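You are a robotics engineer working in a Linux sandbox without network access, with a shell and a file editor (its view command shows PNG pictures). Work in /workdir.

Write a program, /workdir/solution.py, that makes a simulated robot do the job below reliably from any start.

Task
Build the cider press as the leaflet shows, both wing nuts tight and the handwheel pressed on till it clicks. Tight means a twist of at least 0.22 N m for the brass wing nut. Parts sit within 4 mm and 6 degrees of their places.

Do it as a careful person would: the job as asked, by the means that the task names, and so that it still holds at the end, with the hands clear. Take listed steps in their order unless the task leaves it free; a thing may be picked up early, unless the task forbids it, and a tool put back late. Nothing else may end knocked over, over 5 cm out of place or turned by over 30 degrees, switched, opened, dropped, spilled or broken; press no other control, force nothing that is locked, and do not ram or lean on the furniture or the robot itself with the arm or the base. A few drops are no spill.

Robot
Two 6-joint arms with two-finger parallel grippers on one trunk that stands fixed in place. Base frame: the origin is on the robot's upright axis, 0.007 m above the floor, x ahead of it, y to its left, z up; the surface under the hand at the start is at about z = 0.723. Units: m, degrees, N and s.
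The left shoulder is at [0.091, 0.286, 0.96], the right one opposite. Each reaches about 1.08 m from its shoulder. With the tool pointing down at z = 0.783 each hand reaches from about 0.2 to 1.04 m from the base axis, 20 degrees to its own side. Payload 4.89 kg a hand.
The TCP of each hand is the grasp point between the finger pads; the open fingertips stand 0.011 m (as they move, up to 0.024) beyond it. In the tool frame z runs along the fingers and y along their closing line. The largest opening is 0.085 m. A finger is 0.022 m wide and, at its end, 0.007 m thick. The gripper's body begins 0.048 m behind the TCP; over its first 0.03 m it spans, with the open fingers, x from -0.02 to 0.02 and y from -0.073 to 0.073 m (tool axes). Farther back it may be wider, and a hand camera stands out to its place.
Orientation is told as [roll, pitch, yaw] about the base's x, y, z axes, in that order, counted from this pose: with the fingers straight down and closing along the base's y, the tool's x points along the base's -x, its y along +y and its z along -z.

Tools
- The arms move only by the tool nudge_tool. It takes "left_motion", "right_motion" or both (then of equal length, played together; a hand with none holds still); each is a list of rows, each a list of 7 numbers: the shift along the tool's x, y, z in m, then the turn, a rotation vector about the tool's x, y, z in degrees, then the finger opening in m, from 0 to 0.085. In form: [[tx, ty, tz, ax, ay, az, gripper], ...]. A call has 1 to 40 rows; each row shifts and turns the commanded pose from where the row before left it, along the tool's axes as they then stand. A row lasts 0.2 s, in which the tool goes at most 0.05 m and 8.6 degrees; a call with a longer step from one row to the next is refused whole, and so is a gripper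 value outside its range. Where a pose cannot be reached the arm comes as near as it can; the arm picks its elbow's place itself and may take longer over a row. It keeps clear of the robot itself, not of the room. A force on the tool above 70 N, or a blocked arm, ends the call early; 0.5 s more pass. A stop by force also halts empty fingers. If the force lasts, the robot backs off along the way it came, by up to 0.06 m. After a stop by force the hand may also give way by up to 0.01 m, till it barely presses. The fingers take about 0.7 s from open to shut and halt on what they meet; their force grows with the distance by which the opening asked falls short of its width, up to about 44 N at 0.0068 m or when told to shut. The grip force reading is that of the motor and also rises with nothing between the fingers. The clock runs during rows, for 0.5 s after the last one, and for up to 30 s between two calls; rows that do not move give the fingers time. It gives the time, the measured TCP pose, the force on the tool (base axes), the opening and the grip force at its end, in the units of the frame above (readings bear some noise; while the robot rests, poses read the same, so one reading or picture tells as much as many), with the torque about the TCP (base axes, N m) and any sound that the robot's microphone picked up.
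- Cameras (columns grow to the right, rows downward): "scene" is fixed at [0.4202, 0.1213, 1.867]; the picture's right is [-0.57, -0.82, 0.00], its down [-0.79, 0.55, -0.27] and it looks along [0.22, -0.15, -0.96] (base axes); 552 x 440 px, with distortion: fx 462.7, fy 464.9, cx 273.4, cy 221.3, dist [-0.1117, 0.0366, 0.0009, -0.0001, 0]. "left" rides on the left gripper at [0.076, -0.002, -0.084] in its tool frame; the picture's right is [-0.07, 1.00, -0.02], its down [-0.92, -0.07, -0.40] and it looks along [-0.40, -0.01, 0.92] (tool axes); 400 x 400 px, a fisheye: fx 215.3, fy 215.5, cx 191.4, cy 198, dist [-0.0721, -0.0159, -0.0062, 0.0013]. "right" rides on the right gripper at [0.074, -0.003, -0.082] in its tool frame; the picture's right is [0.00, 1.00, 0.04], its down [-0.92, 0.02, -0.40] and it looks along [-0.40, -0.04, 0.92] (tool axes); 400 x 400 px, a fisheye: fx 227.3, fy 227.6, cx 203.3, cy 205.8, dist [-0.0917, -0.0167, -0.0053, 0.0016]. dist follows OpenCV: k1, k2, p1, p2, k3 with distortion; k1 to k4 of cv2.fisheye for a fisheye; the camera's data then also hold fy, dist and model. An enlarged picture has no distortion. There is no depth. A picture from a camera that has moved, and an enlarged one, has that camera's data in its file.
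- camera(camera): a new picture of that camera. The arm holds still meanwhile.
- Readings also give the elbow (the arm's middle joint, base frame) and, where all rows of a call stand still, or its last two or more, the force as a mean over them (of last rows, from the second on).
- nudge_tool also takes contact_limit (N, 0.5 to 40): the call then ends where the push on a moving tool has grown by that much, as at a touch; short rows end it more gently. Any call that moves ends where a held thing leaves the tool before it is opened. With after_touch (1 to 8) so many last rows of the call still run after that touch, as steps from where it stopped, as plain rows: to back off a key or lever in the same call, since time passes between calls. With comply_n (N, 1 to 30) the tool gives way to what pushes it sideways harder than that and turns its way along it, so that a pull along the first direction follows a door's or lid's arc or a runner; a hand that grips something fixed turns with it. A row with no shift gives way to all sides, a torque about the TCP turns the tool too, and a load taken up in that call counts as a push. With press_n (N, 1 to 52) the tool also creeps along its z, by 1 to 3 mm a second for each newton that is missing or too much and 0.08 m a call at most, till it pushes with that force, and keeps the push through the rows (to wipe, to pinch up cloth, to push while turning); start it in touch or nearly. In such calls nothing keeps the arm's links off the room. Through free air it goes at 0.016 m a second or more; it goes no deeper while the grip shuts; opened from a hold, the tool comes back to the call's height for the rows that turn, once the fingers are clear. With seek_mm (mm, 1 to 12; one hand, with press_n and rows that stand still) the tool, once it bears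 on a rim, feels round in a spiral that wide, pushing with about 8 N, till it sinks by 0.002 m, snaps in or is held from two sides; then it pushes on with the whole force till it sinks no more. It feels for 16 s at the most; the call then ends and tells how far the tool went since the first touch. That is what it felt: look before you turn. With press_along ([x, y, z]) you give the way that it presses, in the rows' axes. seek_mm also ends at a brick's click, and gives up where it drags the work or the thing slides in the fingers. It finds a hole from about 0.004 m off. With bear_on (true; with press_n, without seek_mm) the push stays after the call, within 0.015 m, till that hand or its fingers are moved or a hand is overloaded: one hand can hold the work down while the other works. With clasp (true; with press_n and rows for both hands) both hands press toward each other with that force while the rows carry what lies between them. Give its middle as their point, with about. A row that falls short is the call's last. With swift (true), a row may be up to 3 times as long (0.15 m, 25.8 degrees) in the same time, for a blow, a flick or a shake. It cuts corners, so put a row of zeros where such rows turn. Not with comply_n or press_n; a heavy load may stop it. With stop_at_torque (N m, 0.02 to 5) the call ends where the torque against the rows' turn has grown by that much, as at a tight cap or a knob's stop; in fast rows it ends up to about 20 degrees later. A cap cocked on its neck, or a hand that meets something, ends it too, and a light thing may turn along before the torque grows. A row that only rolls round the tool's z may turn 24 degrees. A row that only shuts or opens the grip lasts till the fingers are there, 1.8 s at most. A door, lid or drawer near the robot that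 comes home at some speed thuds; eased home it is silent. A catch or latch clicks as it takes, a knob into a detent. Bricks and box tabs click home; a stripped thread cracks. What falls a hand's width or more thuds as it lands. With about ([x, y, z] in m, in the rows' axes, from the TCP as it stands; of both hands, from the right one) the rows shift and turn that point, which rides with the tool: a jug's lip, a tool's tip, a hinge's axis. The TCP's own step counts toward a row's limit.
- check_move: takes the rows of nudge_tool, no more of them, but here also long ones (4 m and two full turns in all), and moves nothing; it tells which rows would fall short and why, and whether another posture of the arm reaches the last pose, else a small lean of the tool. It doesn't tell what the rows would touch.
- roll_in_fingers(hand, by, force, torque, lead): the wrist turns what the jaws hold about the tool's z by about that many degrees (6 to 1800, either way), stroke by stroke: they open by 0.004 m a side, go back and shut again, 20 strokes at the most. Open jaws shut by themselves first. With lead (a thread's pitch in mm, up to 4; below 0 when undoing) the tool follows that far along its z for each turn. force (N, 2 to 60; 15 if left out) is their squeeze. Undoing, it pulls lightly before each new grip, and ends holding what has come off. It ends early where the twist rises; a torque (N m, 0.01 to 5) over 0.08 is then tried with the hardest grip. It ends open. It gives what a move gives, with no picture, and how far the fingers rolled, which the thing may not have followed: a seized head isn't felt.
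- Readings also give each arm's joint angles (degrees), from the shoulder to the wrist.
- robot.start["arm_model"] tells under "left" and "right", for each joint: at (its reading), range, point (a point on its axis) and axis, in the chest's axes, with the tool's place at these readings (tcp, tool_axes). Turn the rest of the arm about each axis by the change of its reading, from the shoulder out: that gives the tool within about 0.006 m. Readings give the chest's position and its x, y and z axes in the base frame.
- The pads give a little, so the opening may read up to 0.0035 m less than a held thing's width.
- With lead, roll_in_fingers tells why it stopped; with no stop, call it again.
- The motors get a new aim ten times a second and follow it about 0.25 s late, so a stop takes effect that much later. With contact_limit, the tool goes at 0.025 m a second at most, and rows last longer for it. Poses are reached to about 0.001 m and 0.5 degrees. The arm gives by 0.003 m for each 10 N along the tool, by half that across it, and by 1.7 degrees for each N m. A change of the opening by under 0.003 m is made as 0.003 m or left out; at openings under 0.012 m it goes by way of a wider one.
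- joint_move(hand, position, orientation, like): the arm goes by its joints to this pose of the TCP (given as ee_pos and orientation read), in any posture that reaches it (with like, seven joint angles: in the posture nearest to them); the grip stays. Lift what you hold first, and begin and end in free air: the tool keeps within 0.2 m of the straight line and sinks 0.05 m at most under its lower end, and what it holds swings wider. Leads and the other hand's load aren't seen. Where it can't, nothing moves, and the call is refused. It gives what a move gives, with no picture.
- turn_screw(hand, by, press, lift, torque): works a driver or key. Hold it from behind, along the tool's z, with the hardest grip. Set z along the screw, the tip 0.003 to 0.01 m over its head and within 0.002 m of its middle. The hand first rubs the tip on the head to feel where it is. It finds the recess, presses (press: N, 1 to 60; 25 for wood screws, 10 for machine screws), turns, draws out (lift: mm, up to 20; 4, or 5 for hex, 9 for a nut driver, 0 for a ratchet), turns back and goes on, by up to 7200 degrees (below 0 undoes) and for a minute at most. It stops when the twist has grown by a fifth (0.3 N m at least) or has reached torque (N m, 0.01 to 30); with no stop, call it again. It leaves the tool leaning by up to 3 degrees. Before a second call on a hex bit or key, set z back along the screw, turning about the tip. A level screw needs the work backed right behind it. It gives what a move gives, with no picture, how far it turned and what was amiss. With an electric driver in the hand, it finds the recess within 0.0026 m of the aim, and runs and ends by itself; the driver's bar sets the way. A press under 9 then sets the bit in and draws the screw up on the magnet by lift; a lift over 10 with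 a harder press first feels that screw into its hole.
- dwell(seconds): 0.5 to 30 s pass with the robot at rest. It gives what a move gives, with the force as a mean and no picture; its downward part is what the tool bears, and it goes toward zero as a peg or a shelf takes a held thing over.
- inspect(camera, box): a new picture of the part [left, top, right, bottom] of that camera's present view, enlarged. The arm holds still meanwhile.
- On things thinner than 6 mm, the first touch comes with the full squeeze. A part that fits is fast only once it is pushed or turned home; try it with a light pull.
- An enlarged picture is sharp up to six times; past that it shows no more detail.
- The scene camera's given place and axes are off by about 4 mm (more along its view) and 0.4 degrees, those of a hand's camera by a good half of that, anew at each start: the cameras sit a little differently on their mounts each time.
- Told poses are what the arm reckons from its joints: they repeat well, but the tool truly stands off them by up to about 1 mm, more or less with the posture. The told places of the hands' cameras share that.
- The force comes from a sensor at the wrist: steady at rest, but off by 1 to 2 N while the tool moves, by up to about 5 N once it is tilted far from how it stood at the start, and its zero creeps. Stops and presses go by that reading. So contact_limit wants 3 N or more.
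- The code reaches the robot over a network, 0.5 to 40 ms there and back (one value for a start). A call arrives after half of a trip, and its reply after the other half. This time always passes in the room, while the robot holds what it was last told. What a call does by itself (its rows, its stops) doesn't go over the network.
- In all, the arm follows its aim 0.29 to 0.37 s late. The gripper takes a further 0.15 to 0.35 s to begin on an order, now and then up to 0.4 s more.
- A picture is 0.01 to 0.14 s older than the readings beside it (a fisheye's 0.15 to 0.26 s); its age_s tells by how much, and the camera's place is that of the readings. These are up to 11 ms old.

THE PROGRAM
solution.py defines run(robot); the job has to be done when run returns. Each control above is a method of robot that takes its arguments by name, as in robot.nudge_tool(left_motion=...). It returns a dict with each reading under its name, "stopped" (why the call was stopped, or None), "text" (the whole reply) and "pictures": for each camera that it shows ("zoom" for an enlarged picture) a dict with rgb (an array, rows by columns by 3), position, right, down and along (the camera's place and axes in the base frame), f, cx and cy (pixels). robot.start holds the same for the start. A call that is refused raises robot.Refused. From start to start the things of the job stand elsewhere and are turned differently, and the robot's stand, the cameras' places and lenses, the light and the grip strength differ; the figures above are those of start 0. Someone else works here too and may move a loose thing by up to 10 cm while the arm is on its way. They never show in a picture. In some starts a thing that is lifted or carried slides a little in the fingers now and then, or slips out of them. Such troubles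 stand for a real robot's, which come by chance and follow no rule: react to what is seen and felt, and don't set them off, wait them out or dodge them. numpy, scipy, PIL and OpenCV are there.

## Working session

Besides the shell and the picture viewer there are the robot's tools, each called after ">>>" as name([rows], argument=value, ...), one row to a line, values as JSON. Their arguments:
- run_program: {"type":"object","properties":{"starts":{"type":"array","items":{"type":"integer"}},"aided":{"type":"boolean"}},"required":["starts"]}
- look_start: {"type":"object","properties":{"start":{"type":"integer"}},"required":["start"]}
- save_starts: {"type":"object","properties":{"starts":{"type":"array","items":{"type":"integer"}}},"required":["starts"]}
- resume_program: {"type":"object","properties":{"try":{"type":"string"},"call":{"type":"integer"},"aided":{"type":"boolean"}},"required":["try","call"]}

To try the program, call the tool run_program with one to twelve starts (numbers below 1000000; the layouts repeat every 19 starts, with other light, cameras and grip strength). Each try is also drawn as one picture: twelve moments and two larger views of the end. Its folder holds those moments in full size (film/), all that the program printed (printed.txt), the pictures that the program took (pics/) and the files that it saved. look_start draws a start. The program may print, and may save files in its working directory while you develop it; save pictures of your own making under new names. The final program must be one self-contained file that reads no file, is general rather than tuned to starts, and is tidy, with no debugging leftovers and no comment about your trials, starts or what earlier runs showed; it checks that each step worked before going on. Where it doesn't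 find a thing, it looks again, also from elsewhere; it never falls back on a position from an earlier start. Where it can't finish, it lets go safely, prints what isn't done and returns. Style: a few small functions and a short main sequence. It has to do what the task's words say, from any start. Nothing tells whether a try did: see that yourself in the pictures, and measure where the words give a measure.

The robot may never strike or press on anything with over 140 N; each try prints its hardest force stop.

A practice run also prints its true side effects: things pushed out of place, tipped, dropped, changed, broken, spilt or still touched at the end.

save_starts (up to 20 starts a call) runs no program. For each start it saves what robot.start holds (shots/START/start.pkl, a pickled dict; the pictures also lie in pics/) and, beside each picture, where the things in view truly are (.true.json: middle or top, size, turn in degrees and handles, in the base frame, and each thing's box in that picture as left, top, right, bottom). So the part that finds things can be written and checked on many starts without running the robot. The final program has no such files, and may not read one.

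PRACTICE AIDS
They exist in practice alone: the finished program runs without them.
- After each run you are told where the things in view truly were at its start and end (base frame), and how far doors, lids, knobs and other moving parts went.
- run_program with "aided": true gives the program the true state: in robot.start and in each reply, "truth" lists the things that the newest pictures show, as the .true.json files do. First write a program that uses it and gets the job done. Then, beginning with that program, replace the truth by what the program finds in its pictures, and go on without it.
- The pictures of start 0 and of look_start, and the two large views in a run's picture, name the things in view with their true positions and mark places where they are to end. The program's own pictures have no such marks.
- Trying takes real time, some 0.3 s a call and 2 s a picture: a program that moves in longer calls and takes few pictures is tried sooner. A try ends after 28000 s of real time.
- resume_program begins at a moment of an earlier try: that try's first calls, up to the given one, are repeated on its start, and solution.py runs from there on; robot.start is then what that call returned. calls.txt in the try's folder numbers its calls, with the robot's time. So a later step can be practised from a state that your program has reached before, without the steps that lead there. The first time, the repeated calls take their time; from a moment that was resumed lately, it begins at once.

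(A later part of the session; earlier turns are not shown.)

```bash
cd /workdir; tail -qn1 runs/019*/log.txt; grep -v SWEEP runs/019_start0/log.txt | cut -c1-170 | head -120
```

```text
END real 1284
END real 2113
END real 58
END real 1750
  fit relocate base [17, 18, 21, 22, 23, 24, 25, 26] sup 0.63 [-0.2  0.6  0.   0.   0.  -0.1]
  fit relocate base [17, 18, 21, 22, 23, 24, 25, 26] sup 0.63 [ 0.3 -0.3  0.   0.   0.  -0.1]
STEP 0 screw beam call 66 real 172
  fit examine screw [33, 34] sup 0.71 [ 0.2  0.2  0.5 -0.4  0.6 -0.1]
 plan left c13 w27/39 tilt 20/20 spin 69/74 from [160.   8.  -0.   0.   0.  97.] FINAL
  fit take screw [35] sup 0.71 [ 0.1 -0.8 -0.2  0.   0.   0.1]
  mv take l #75 [893.5  -6.5 788.4] dz 0.3 F [ 0.   0.3 -0.9] Tz 0.01 w 27.3  
  fit <genexpr> screw [36, 37] sup 0.65 [ 1.4  0.   0.2 -0.3 -0.1 -0.3]
  fit <genexpr> screw [36, 37] sup 0.37 [ 1.3 -0.  -0.7 -0.6 -0.7 -0.3]
  fit <genexpr> screw [36, 37] sup 0.38 [-0.4 -0.  -0.5 -0.8  0.2 -0.9]
  meas 36 err [0.1 0.7 0.5] held [ 0.5 -0.   0.7 -0.1 -0.1 -0.2] [0.72 0.68]
  mv seat l #82 [733.8 -10.2 924.1] dz 14.8 F [-0.5  0.4 -3.4] Tz -0.03 w 27.3 touch 
  fit <genexpr> screw [38, 39] sup 0.51 [ 2.4 -0.1  3.3  0.8 -0.6 -0.3]
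  fit <genexpr> screw [38, 39] sup 0.62 [ 1.5  0.3  0.3  0.   0.2 -0. ]
  fit <genexpr> screw [38, 39] sup 0.47 [ 0.3  0.2 -2.7 -0.1 -0.5 -0.2]
  meas 38 err [-0.1  1.   0.3] held [1.9 0.3 5.5 0.1 0.2 0. ] [0.7  0.72]
  mv seat l #88 [733.9  -9.8 924. ] dz 8.7 F [-0.8  0.1 -3. ] Tz 0.03 w 27.3 touch 
  reg 40 [ 0.2 -0.4  0.3] 0.78
  fit check screw [40] sup 0.67 [0.3 0.3 0.2 0.3 0.5 0.5]
STEP 1 wing nut call 91 real 236
  fit examine wing  [41, 42] sup 0.77 [ 0.6  1.   0.2 -0.4 -5.4  0.7]
 plan left c10 w41/53 tilt 2/0 spin 11/70 from [-132.  261.  -13.   -2.   -1.   63.] [-60. 375.   0.   0.   0.  15.]
  fit take wing  [43] sup 0.88 [-0.4  0.6 -0.   0.   0.   0.1]
  mv take l #100 [605.7 251.9 754.9] dz 0.7 F [-0.1  0.   0.2] Tz -0.01 w 40.5  
  mv set_down l #102 [683.4 363.7 766.8] dz 4.1 F [-0.7  0.2  0.9] Tz 0.01 w 40.5 touch 
STEP 1 wing nut call 104 real 271
  fit examine wing  [44, 45] sup 0.85 [ 0.7  0.5 -0.9  0.   0.  -1.8]
 plan left c11 w41/53 tilt 0/0 spin 71/-42 from [-59. 376.  -1.   0.   0.  13.] [-70. 135.   0.   0.   0. 105.]
  fit take wing  [46] sup 0.95 [ 0.2 -0.5  0.  -0.  -0.   0.4]
  mv take l #112 [683.9 363.6 766.3] dz 0.4 F [-0.1 -0.3  0.4] Tz 0.01 w 40.5  
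  mv travel l #113 [665.7 122.  850.7] dz 69.0 F [ 1.  -0.2 -0.1] Tz -0.01 w 0.0  the held thing left the tool; the commanded pose  thud
TROUBLE the left hand didn't arrive (stopped in row 26 (left hand): the held thing left the tool; the commanded pose is now the measured one)
  fit relocate base [51, 52, 55, 56, 57, 58, 59, 60] sup 0.66 [ 0.3  0.1  0.   0.   0.  -0. ]
  fit relocate base [51, 52, 55, 56, 57, 58, 59, 60] sup 0.66 [0.8 0.6 0.  0.  0.  0. ]
STEP 1 wing nut call 156 real 412
  fit examine wing  [67, 68] sup 0.97 [ 0.3  0.4  1.4  1.3 -1.   1. ]
 plan right c113 w41/48 tilt 65/40 spin 97/18 from [ -62. -441.    2.  -54. -133.   69.] [-74. 134.   3. -17.  13. -74.]
  fit take wing  [69] sup 0.90 [-1.7 -0.7 -0.   0.  -0.  -0.2]
  mv take r #164 [ 639.2 -480.4  744.3] dz 2.4 F [ -1.1 -13.8   6.6] Tz -0.22 w 10.8  
TROUBLE the fingers didn't get the wing nut
  fit relocate base [74, 75, 78, 79, 80, 81, 82, 83] sup 0.58 [ 0.4  3.7  0.   0.   0.  -0.1]
  fit relocate base [74, 75, 78, 79, 80, 81, 82, 83] sup 0.60 [ 0.9 -0.3  0.   0.   0.  -0.1]
STEP 1 wing nut call 208 real 620
  fit examine wing  [90, 91] sup 0.86 [ 0.2  0.4 -0.6  7.7  4.2  0.1]
 plan right c35 w10/22 tilt 14/61 spin -13/-93 from [ -62. -440.   -4.  -43.  -88.   74.] [ -73. -132.    3.  -10.   24. -133.]
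  fit take wing  [92] sup 0.88 [-0.1  0.1 -0.   0.   0.  -0.7]
  mv take r #216 [ 637.1 -449.3  756.7] dz 0.0 F [-0.2  0.5  0. ] Tz 0.02 w 10.8  
  mv set_down r #218 [ 637.7 -149.8  765.6] dz 2.7 F [ 0.7  0.9 -1.8] Tz -0.14 w 10.3 touch 
STEP 1 wing nut call 220 real 676
  fit examine wing  [93, 94] sup 0.83 [ 0.2  0.8 -3.2  0.1  0.1  4.9]
 plan right c10 w4/16 tilt 0/0 spin -36/-60 from [ -72. -132.   -0.    0.    0.   50.] FINAL
  fit take wing  [95] sup 0.82 [-0.3  0.4  0.  -0.  -0.   0.2]
  mv take r #228 [ 658.7 -143.9  771. ] dz -0.1 F [-0.3 -0.2  0.1] Tz 0.0 w 4.0  
  mv travel r #229 [ 659.4 -144.2  869.9] dz -103.2 F [ 0.3 -0.4 -0.6] Tz -0.01 w 0.0  the held thing left the tool; the commanded pose  
TROUBLE the right hand didn't arrive (stopped in row 6 (right hand): the held thing left the tool; the commanded pose is now the measured one)
  fit relocate base [100, 101, 104, 105, 106, 107, 108, 109] sup 0.58 [ 0.1 -0.   0.   0.   0.   0.1]
  fit relocate base [100, 101, 104, 105, 106, 107, 108, 109] sup 0.58 [0.6 0.5 0.  0.  0.  0. ]
STEP 1 wing nut call 273 real 808
  fit examine wing  [116, 117] sup 0.84 [ 0.3  0.5  1.   0.6  0.9 -1.2]
 plan right c11 w4/16 tilt 0/0 spin -36/-60 from [ -72. -131.    0.   -0.    0.   50.] FINAL
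  fit take wing  [118] sup 0.87 [-0.5 -0.   0.   0.  -0.   0.1]
  mv take r #281 [ 659.6 -143.4  771.4] dz -0.0 F [ 0.2 -0.6 -0.1] Tz 0.01 w 4.0  
  fit <genexpr> wing  [119, 120] sup 0.88 [ 0.5  0.1 -0.4 -0.8  0.3 -0.3]
  fit <genexpr> wing  [119, 120] sup 0.53 [-1.1  0.  -3.  -0.1 -0.   0.1]
  fit <genexpr> wing  [119, 120] sup 0.38 [ 0.7  0.  -1.1 -0.1  1.6  0.4]
  meas 119 err [ 0.8 -0.7 -0.4] held [-0.   0.1  0.1 -0.7  0.2 -0.6] [0.9  0.78]
  mv seat r #288 [737.8 102.2 954.9] dz 8.9 F [ 0.4 -0.1 -0.1] Tz 0.01 w 4.0 touch 
  mv screw_tight r #289 [737.8 102.2 954.9] dz 0.0 F [-0.2 -0.8  5.2] Tz 0.02 w 4.0  
  mv screw_tight r #290 [737.8 102.3 954.3] dz -0.6 F [-0.7 -0.7  3.4] Tz 0.04 w 4.0  
  mv screw_tight r #295 [738.  102.4 953.1] dz -1.1 F [ 0.1 -0.6  4.8] Tz 0.04 w 4.0  
  mv screw_tight r #300 [737.9 102.7 952.5] dz -0.6 F [ 0.  -0.3 -0.6] Tz 0.02 w 4.0  
  mv screw_tight r #305 [738.  102.  951.5] dz -0.7 F [-0.8 -0.7 -0.3] Tz 0.03 w 4.0  
  mv screw_tight r #310 [737.9 102.5 950.9] dz -0.4 F [-0.4 -0.5  0.1] Tz 0.04 w 4.0  
  mv screw_tight r #315 [738.2 102.4 950.4] dz -0.4 F [-0.2 -0.8 -0.4] Tz 0.03 w 4.0  
  mv screw_tight r #320 [738.2 102.5 950.2] dz -0.2 F [-0.5 -0.4 -0.1] Tz 0.03 w 4.0  
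  mv screw_tight r #325 [737.9 102.2 949.8] dz -0.4 F [-0.3 -0.6 -0.1] Tz 0.03 w 4.0  
  mv screw_tight r #330 [737.8 102.5 948.4] dz -1.1 F [-0.7 -0.2 -2.7] Tz 0.01 w 4.0  
  mv screw_tight r #335 [738.1 102.6 948.4] dz 0.2 F [ 0.   0.  -0.2] Tz 0.01 w 4.0  
  mv screw_tight r #340 [738.1 102.4 947.2] dz -0.8 F [-0.9  0.1 -2.7] Tz 0.0 w 4.0  
  mv screw_tight r #345 [738.2 102.4 946.6] dz -0.4 F [-0.2  0.2 -0.1] Tz -0.16 w 4.0  the torque grew by the amount asked; the commande 
  mv twist_home r #346 [738.2 102.4 946.6] dz 0.0 F [-0.1 -0.5  0. ] Tz 0.17 w 4.0  
  mv twist_home r #347 [738.2 102.4 946.6] dz 0.0 F [ 0.1 -0.5 -0.3] Tz 0.22 w 4.0  
  mv twist_home r #348 [738.2 102.4 946.6] dz 0.0 F [-0.4 -0.6 -0.5] Tz 0.24 w 4.0  
  mv twist_home r #349 [738.2 102.4 946.6] dz 0.0 F [ 0.  -0.3 -0.5] Tz 0.25 w 4.0  
  mv twist_home r #350 [738.2 102.4 946.6] dz 0.0 F [-1.6 -0.2  0.1] Tz 0.35 w 4.0  
  mv twist_home r #351 [738.2 102.4 946.6] dz 0.0 F [-0.8  0.  -0.5] Tz 0.37 w 4.0  
  mv twist_home r #352 [738.2 102.4 946.6] dz 0.0 F [-0.2 -0.5 -0.3] Tz 0.42 w 4.0  
  mv twist_home r #353 [738.2 102.4 946.6] dz 0.0 F [-1.  -0.8  0.4] Tz 0.53 w 4.4  
  reg 121 [ 0.7  1.  -0.8] 0.77
  fit check wing  [121] sup 0.30 [ 0.1  0.2  0.  -0.1 -0.   0. ]
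STEP 2 wing nut call 356 real 1109
TROUBLE no wing nut is in sight
  fit relocate base [126, 127, 130, 131, 132, 133, 134, 135] sup 0.62 [-0.3 -0.2  0.   0.   0.   0. ]
  fit relocate base [126, 127, 130, 131, 132, 133, 134, 135] sup 0.62 [0.2 0.3 0.  0.  0.  0. ]
STEP 2 wing nut call 401 real 1248
TROUBLE the left hand didn't arrive (out of reach)
END real 1284
```

```bash
cd /workdir && ls && wc -l src/* && cat bd.sh build.sh
```

```text
__pycache__
bd.sh
build.sh
cal0.pkl
cal7.pkl
cal7.py
dbg.py
dbg2.py
dev.py
e1.py
e2.py
e3.py
e4.py
e5.py
e6.py
e7.py
e8.py
ec.py
last.py
meas.py
mk.sh
mont.py
ov.py
pics
runs
shots
solution.py
src
start0
sub.py
t1.py
t10.py
t11.py
t12.py
t13.py
t2.py
t3.py
t4.py
t5.py
t6.py
t7.py
t8.py
t9.py
tail_only.py
truth.pkl
v
xfit.py
xlib.py
   80 src/10_geometry.py
  163 src/20_vision.py
  125 src/25_shapes.py
  154 src/30_arm.py
  105 src/40_press.py
   96 src/50_parts.py
  164 src/55_find.py
  150 src/60_plan.py
  195 src/70_job.py
   54 src/90_main.py
 1286 total
./build.sh dbg.py src/90_main.py dbg2.py "$@"
#!/bin/bash
cd /workdir; cat src/[0-8]*.py "$@" > solution.py; python3 -m py_compile solution.py
```

```bash
cd /workdir && cat src/00* src/10_geometry.py src/20_vision.py src/25_shapes.py
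```

```text
"""Builds the cider press of the leaflet. Lengths are in mm, angles in degrees, poses are 4 x 4 matrices."""
from collections import namedtuple
from copy import copy
from functools import cache
from itertools import product

import cv2
import numpy as np
from numpy.linalg import inv, norm
from scipy.spatial import cKDTree
from scipy.spatial.transform import Rotation


class Trouble(Exception):
    """A step didn't go as it should."""


# ---------------------------------------------------------------- geometry

X, Y, Z = np.eye(3)


def unit(v):
    return v / (norm(v, axis=-1, keepdims=True) + 1e-12)


def shift(v):
    pose = np.eye(4)
    pose[:3, 3] = v
    return pose


def turn(rotation_vector):
    pose = np.eye(4)
    pose[:3, :3] = cv2.Rodrigues(np.radians(np.asarray(rotation_vector, float)))[0]
    return pose


def twist(v):
    """The pose of a shift (first three numbers) and a rotation vector (last three)."""
    return shift(v[:3]) @ turn(v[3:6])


def untwist(pose):
    return np.r_[pose[:3, 3], Rotation.from_matrix(pose[:3, :3]).as_rotvec(degrees=True)]


def frame(origin, z, x):
    """The pose with this z axis whose x axis is as near to x as can be."""
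    pose = shift(origin)
    y = unit(np.cross(z, x))
    pose[:3, :3] = np.c_[np.cross(y, unit(z)), y, unit(z)]
    return pose


def apply(pose, points):
    return np.asarray(points, float) @ pose[:3, :3].T + pose[:3, 3]


def polar(degrees):
    a = np.radians(degrees)
    return np.stack([np.cos(a), np.sin(a), 0 * a], -1)


def heading(v):
    return np.degrees(np.arctan2(v[..., 1], v[..., 0]))


def dot(a, b):
    return (a * b).sum(-1)


def angle(a, b):
    return np.degrees(np.arccos(np.clip(dot(unit(a), unit(b)), -1, 1)))


def spaced(a, b, gap):
    return np.linspace(a, b, int(np.ceil(norm(np.subtract(b, a)) / gap)) + 1)


# ---------------------------------------------------------------- pictures
# An outline is an array with one row for each point on an edge: the point, the edge's direction, and
# 1 where the left side of the edge is known to be the brighter one (else 0).

def line(a, b, count, bright_left=0):
    a, b = np.asarray(a, float), np.asarray(b, float)
    along = (np.arange(count)[:, None] + 1) / (count + 1)
    return np.c_[a + along * (b - a), np.tile(unit(b - a), (count, 1)), np.full(count, bright_left)]


def circle(radius, z, count, bright_inside=0, start=0, span=360):
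    a = start + (np.arange(count) + 0.5) * span / count
    way = -1 if bright_inside < 0 else 1
    return np.c_[radius * polar(a) + z * Z, way * polar(a + 90), np.full(count, abs(bright_inside))]


def moved(pose, outline):
    return np.c_[apply(pose, outline[:, :3]), outline[:, 3:6] @ pose[:3, :3].T, outline[:, 6]]


def scaled(scale, outline):
    return outline * [scale, scale, scale, 1, 1, 1, 1]


class View:
    """A picture with its camera; fix corrects the told pose of the camera."""

    def __init__(self, picture, fix=np.eye(4)):
        self.lens = picture
        self.pose = frame(1000 * np.array(picture["position"]), picture["along"], picture["right"]) @ fix
        self.eye = self.pose[:3, 3]
        self.rgb = cv2.GaussianBlur(np.asarray(picture["rgb"], np.float32), (0, 0), 0.8)
        self.clear = np.ones(self.rgb.shape[:2], np.float32)

    def project(self, points):
        return project(self.lens, self.pose, points)

    def sample(self, image, pixels):
        return cv2.remap(image, pixels.astype(np.float32), None, cv2.INTER_LINEAR)

    def share(self, points):
        """The share of these points that is in sight."""
        return self.sample(self.clear, self.project(points)[None]).mean()

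    def match(self, outline, reach):
        """For each point, the best edge within reach (mm): its pixel, normal and contrast, and if it is in sight."""
        pixels = self.project(outline[:, :3])
        along = unit(self.project(outline[:, :3] + 0.1 * outline[:, 3:6]) - pixels)
        left = along[:, ::-1] * [1, -1]
        reach = np.maximum(reach * self.lens["f"] / norm(outline[:, :3] - self.eye, axis=1), 1.5)[:, None]
        steps = np.arange(-np.ceil(reach.max()) - 1, np.ceil(reach.max()) + 1.1, 0.5)
        across = pixels[:, None] + steps[:, None] * left[:, None]
        profile = sum(self.sample(self.rgb, across + k * along[:, None]) for k in (-3, -1, 1, 3)) / 4
        slope, steps = profile[:, 2:] - profile[:, :-2], steps[2:-2]
        slope = norm(slope, axis=2) * np.where((outline[:, 6:] > 0) & (slope.sum(2) < 0), 0, 1)
        before, peak, after = slope[:, :-2], slope[:, 1:-1], slope[:, 2:]
        contrast = peak * (peak >= before) * (peak >= after) * (abs(steps) <= reach)
        contrast = contrast / (norm(profile[:, 2:-2], axis=2) + 30)
        best = np.arange(len(pixels)), np.argmax(np.sqrt(contrast) * np.exp(-0.5 * (steps / reach) ** 2), 1)
        fine = 0.25 * (before - after)[best] / np.minimum((before - 2 * peak + after)[best], -1e-6)
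        offset = steps[best[1]] + np.clip(fine, -0.25, 0.25)
        in_sight = self.sample(self.clear, across).min(1) > 0.99
        return pixels + offset[:, None] * left, left, contrast[best] * in_sight, in_sight


def project(lens, pose, points):
    x, y, z = np.moveaxis((points - pose[:3, 3]) @ pose[:3, :3], -1, 0)
    if lens.get("model") == "fisheye":
        off_axis = np.arctan2(np.hypot(x, y), z)
        gain = off_axis * np.polyval([*lens["dist"][::-1], 1], off_axis ** 2) / (np.hypot(x, y) + 1e-9)
        x, y = x * gain, y * gain
    else:
        x, y = x / np.maximum(z, 1), y / np.maximum(z, 1)
        if lens.get("model") == "radial":
            k1, k2, p1, p2, k3 = lens["dist"]
            r2 = np.minimum(x * x + y * y, 1.5)
            gain = np.polyval([k3, k2, k1, 1], r2) + 2 * (p1 * y + p2 * x)
            x, y = x * gain + p2 * r2, y * gain + p1 * r2
    return np.stack([lens["f"] * x + lens["cx"], lens.get("fy", lens["f"]) * y + lens["cy"]], -1)


def fit(views, outline_of, spread, reaches, start=None):
    """Finds the numbers x (near zero, within about spread) that lay outline_of(x, view) on the pictures' edges.

    Returns x and, for each view, the share of the outline in sight that lies on an edge."""
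    spread = np.asarray(spread, float)
    free = np.flatnonzero(spread)
    x = np.zeros(len(spread)) if start is None else np.array(start, float)
    for reach in reaches:
        slopes, misses, trust = [], [], []
        for view in views:
            outline = outline_of(x, view)
            found, normal, contrast, _ = view.match(outline, reach)
            normal = normal * norm(outline[:, :3] - view.eye, axis=1)[:, None] / view.lens["f"]
            here = view.project(outline[:, :3])
            nearby = [view.project(outline_of(x + 0.001 * step, view)[:, :3]) for step in np.diag(spread)[free]]
            slopes.append(((np.array(nearby) - here) * normal).sum(2).T / 0.001)
            misses.append(((found - here) * normal).sum(1))
            trust.append(np.clip(contrast / 0.03, 0, 1) ** 2)
        slopes, misses, trust = np.vstack(slopes), np.concatenate(misses), np.concatenate(trust)
        step = np.zeros(len(free))
        for tolerance in reach * np.array([1, 0.5, 0.3, 0.2, 0.2]):
            weight = trust / (1 + ((misses - slopes @ step) / tolerance) ** 2) ** 2 / (0.3 + tolerance) ** 2
            weighted = slopes.T * weight
            step = np.linalg.solve(weighted @ slopes + np.eye(len(free)), weighted @ misses - x[free] / spread[free])
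        x[free] += step * spread[free]
    return x, [support(view, outline_of(x, view)) for view in views]


def support(view, outline, tolerance=0.5):
    found, _, contrast, in_sight = view.match(outline, 2 * tolerance)
    pixel = norm(outline[:, :3] - view.eye, axis=1) / view.lens["f"]
    near = norm(found - view.project(outline[:, :3]), axis=1) * pixel < np.maximum(tolerance, 0.8 * pixel)
    return (near * np.clip(contrast / 0.01 - 0.8, 0, 1)).sum() / max(in_sight.sum(), min(25, len(outline)))


def ground(centre, half, step):
    """A level grid of points; rows run along x and columns along y."""
    u, v = np.meshgrid(*[np.arange(-h, h + 0.1, step) for h in np.broadcast_to(half, 2)], indexing="ij")
    return centre + np.stack([u, v, 0 * u], -1)


def edge_field(views, grid):
    """The pictures' edges on a level grid, as cosine and sine of twice their direction, faint ones weighing less."""
    total, count = 0, 0
    for view in views:
        pixels = view.project(grid)
        rgb = cv2.GaussianBlur(view.sample(view.rgb, pixels), (0, 0), 0.8)
        du, dv = np.gradient(rgb, axis=(0, 1)) / (norm(rgb, axis=2, keepdims=True) + 30)
        field = np.stack([dot(dv, dv) - dot(du, du), -2 * dot(du, dv)])
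        in_sight = cv2.erode(view.sample(view.clear, pixels), np.ones((7, 7))) > 0.99
        total, count = total + field / (norm(field, axis=0) + 0.008 ** 2) * in_sight, count + in_sight
    return (total / np.maximum(count, 2)).astype(np.float32)


def scan(field, grid, outline, yaws, count=1, apart=10):
    """The best poses on the grid for this outline, taken as flat: (score, pose)."""
    step, scores = norm(grid[1, 0] - grid[0, 0]), []
    for yaw in yaws:
        turned = moved(turn(yaw * Z), outline)
        cells = np.rint(turned[:, :2] / step).astype(int)
        half = abs(cells).max()
        stencil = np.zeros((2, 2 * half + 1, 2 * half + 1), np.float32)
        for layer, value in zip(stencil, (turned[:, 3] ** 2 - turned[:, 4] ** 2, 2 * turned[:, 3] * turned[:, 4])):
            np.add.at(layer, tuple((cells + half).T), value / (turned[:, 3:5] ** 2).sum())
        scores.append(sum(cv2.filter2D(f, -1, s, borderType=cv2.BORDER_CONSTANT) for f, s in zip(field, stencil)))
    scores = np.array(scores)
    return [(score, shift(grid[i, j]) @ turn(yaws[scores[:, i, j].argmax()] * Z))
            for score, (i, j) in peaks(scores.max(0), count, apart / step)]


def peaks(scores, count, apart):
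    scores = scores.copy()
    for _ in range(count):
        cell = np.unravel_index(scores.argmax(), scores.shape)
        yield scores[cell], cell
        cv2.circle(scores, (int(cell[1]), int(cell[0])), int(apart), -9, -1)


def green(rgb):
    return (rgb[..., 1] - np.maximum(rgb[..., 0], rgb[..., 2]) > 0.12 * (rgb[..., 1] + 10)).astype(np.float32)


# ---------------------------------------------------------------- shapes

class Tube:
    """An upright cylinder, hollow if inner is more than 0."""

    def __init__(self, inner, outer, low, high, y=0):
        self.inner, self.outer, self.low, self.high, self.axis = inner, outer, low, high, y * Y
        self.edges = np.vstack([circle(r, z, int(12 + 0.7 * r)) for r in (inner, outer) if r for z in (low, high)])
        rings = product(spaced(inner, outer, 10), spaced(low, high, 8))
        self.cloud = self.axis + np.vstack([circle(r, z, int(r) + 2)[:, :3] for r, z in rings])

    def gap(self, points):
        radius, z = np.hypot(points[..., 0], points[..., 1] - self.axis[1]), points[..., 2]
        return np.max([(self.inner or -self.outer) - radius, radius - self.outer, self.low - z, z - self.high], 0)

    def outline(self, eye):
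        eye, edges = eye - self.axis, [self.edges]
        if self.high - self.low >= 8 and norm(eye[:2]) > self.outer + 0.2 * abs(eye[2] - self.high):
            half = np.degrees(np.arccos(self.outer / norm(eye[:2])))
            flanks = self.outer * polar(heading(eye) + np.array([half, -half]))
            edges += [line(p + self.low * Z, p + self.high * Z, 6) for p in flanks]
        return moved(shift(self.axis), np.vstack(edges))


class Slab:
    """A convex polygon in x and z (corners anticlockwise) that reaches from one y to another."""

    def __init__(self, corners, ys):
        corners = np.insert(np.array(corners, float), 1, 0, axis=1)
        following = np.roll(corners, -1, axis=0)
        outward = unit(np.cross(Y, following - corners))
        self.normals, self.levels = np.vstack([outward, Y, -Y]), np.r_[(corners * outward).sum(1), max(ys), -min(ys)]
        ends = [(a + y * Y, b + y * Y) for a, b in zip(corners, following) for y in ys]
        ends += [(a + ys[0] * Y, a + ys[1] * Y) for a in corners]
        self.edges = np.vstack([line(a, b, int(1.7 * norm(b - a) ** 0.5)) for a, b in ends])
        self.cloud = np.vstack([spaced(a, b, 4) for a, b in ends])

    def gap(self, points):
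        return (self.normals @ points.T - self.levels[:, None]).max(0)

    def outline(self, eye):
        return self.edges


def box(xs, ys, zs):
    return Slab([(xs[0], zs[0]), (xs[1], zs[0]), (xs[1], zs[1]), (xs[0], zs[1])], ys)


class Shape:
    """Solids with their edges, further marks on them, and bulk (solids whose edges aren't known well)."""

    def __init__(self, scale, solids, marks=(), bulk=()):
        self.scale, self.solids, self.marks, self.body = scale, solids, list(marks), solids + list(bulk)
        self.points = scale * np.vstack([solid.cloud for solid in self.body])
        self.centre, self.half = (self.points.min(0) + self.points.max(0)) / 2, np.ptp(self.points, axis=0) / 2
        self.pose, self.support = np.eye(4), 0

    def at(self, pose):
        placed = copy(self)
        placed.pose, placed.support = pose, 0
        return placed

    @property
    def cloud(self):
        return apply(self.pose, self.points)

    @property
    def middle(self):
        return apply(self.pose, self.centre)

    def gap(self, points, far=30):
        """About how far each point is outside the shape (below 0: inside), up to far."""
        gaps, local = np.full(points.shape[:-1], float(far)), apply(inv(self.pose), points)
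        near = (abs(local - self.centre) < self.half + far).all(-1)
        if near.any():
            local = local[near] / self.scale
            gaps[near] = np.minimum(self.scale * np.min([solid.gap(local) for solid in self.body], 0), far)
        return gaps

    def outline(self, view, others=()):
        """The edges that neither the shape itself nor the others hide from this view."""
        eye = apply(inv(self.pose), view.eye) / self.scale
        edges = moved(self.pose, scaled(self.scale, np.vstack([s.outline(eye) for s in self.solids] + self.marks)))
        rays = edges[:, None, :3] + np.r_[0.5:8:1, 9:200:2.5][:, None] * unit(view.eye - edges[:, None, :3])
        seen = self.gap(rays, 0).min(1) >= 0
        for other in others:
            seen[seen] = other.gap(rays[seen, 3:], 1).min(1) > 0.5
        return edges[seen]

    def refined(self, views, spread, reaches, others=(), pivot=None):
        """The shape, fitted to the views by shifts and turns in the pivot's axes."""
        pivot = shift(self.middle) if pivot is None else pivot
        found, x = self, np.zeros(6)
        for stage in (reaches, (1.2, 0.8)):
            outlines = {view: moved(inv(pivot @ twist(x)), found.outline(view, others)) for view in views}
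            useful = [view for view in views if len(outlines[view])]
            if not useful:
                return self.at(self.pose)
            x, shares = fit(useful, lambda x, view: moved(pivot @ twist(x), outlines[view]), spread, stage, x)
            found = self.at(pivot @ twist(x) @ inv(pivot) @ self.pose)
            found.support = np.average(shares, weights=[len(outlines[v]) * v.share(found.cloud) + 1 for v in useful])
        return found


def register(view, fixed, others):
    """Shifts the view's camera to where it sees the fixed things in their known places; returns the shift."""
    outline = np.vstack([thing.outline(view, [o for o in fixed + others if o is not thing]) for thing in fixed])
    error, _ = fit([view], lambda x, v: moved(shift(-x), outline), [1.5] * 3, (3, 2, 1.2, 0.8))
    view.pose[:3, 3] += error
    return error


@cache
def hand(opening):
    """The gripper with its camera and the wrist, in the tool's frame."""
    tip, pad = tip_depth(opening), opening / 2
    finger = [(11, (pad, pad + 7), (tip - 38, tip)), (11, (pad + 5, pad + 13.5), (tip - 45, tip - 6)),
              (15, (pad + 5, pad + 33), (tip - 62, tip - 42))]
    return Shape(1, [box((-x, x), side * np.array(ys), zs) for x, ys, zs in finger for side in (1, -1)] + [
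        box((-20, 20), (-70, 70), (-90, -47)), box((-57, -30), (-17, 17), (-127, -77)), Tube(0, 43, -140, -88)])


CAMERA = Shape(1, [box((36, 99), (-18, 18), (-128, -78))])

cat: 'src/00*': No such file or directory
```

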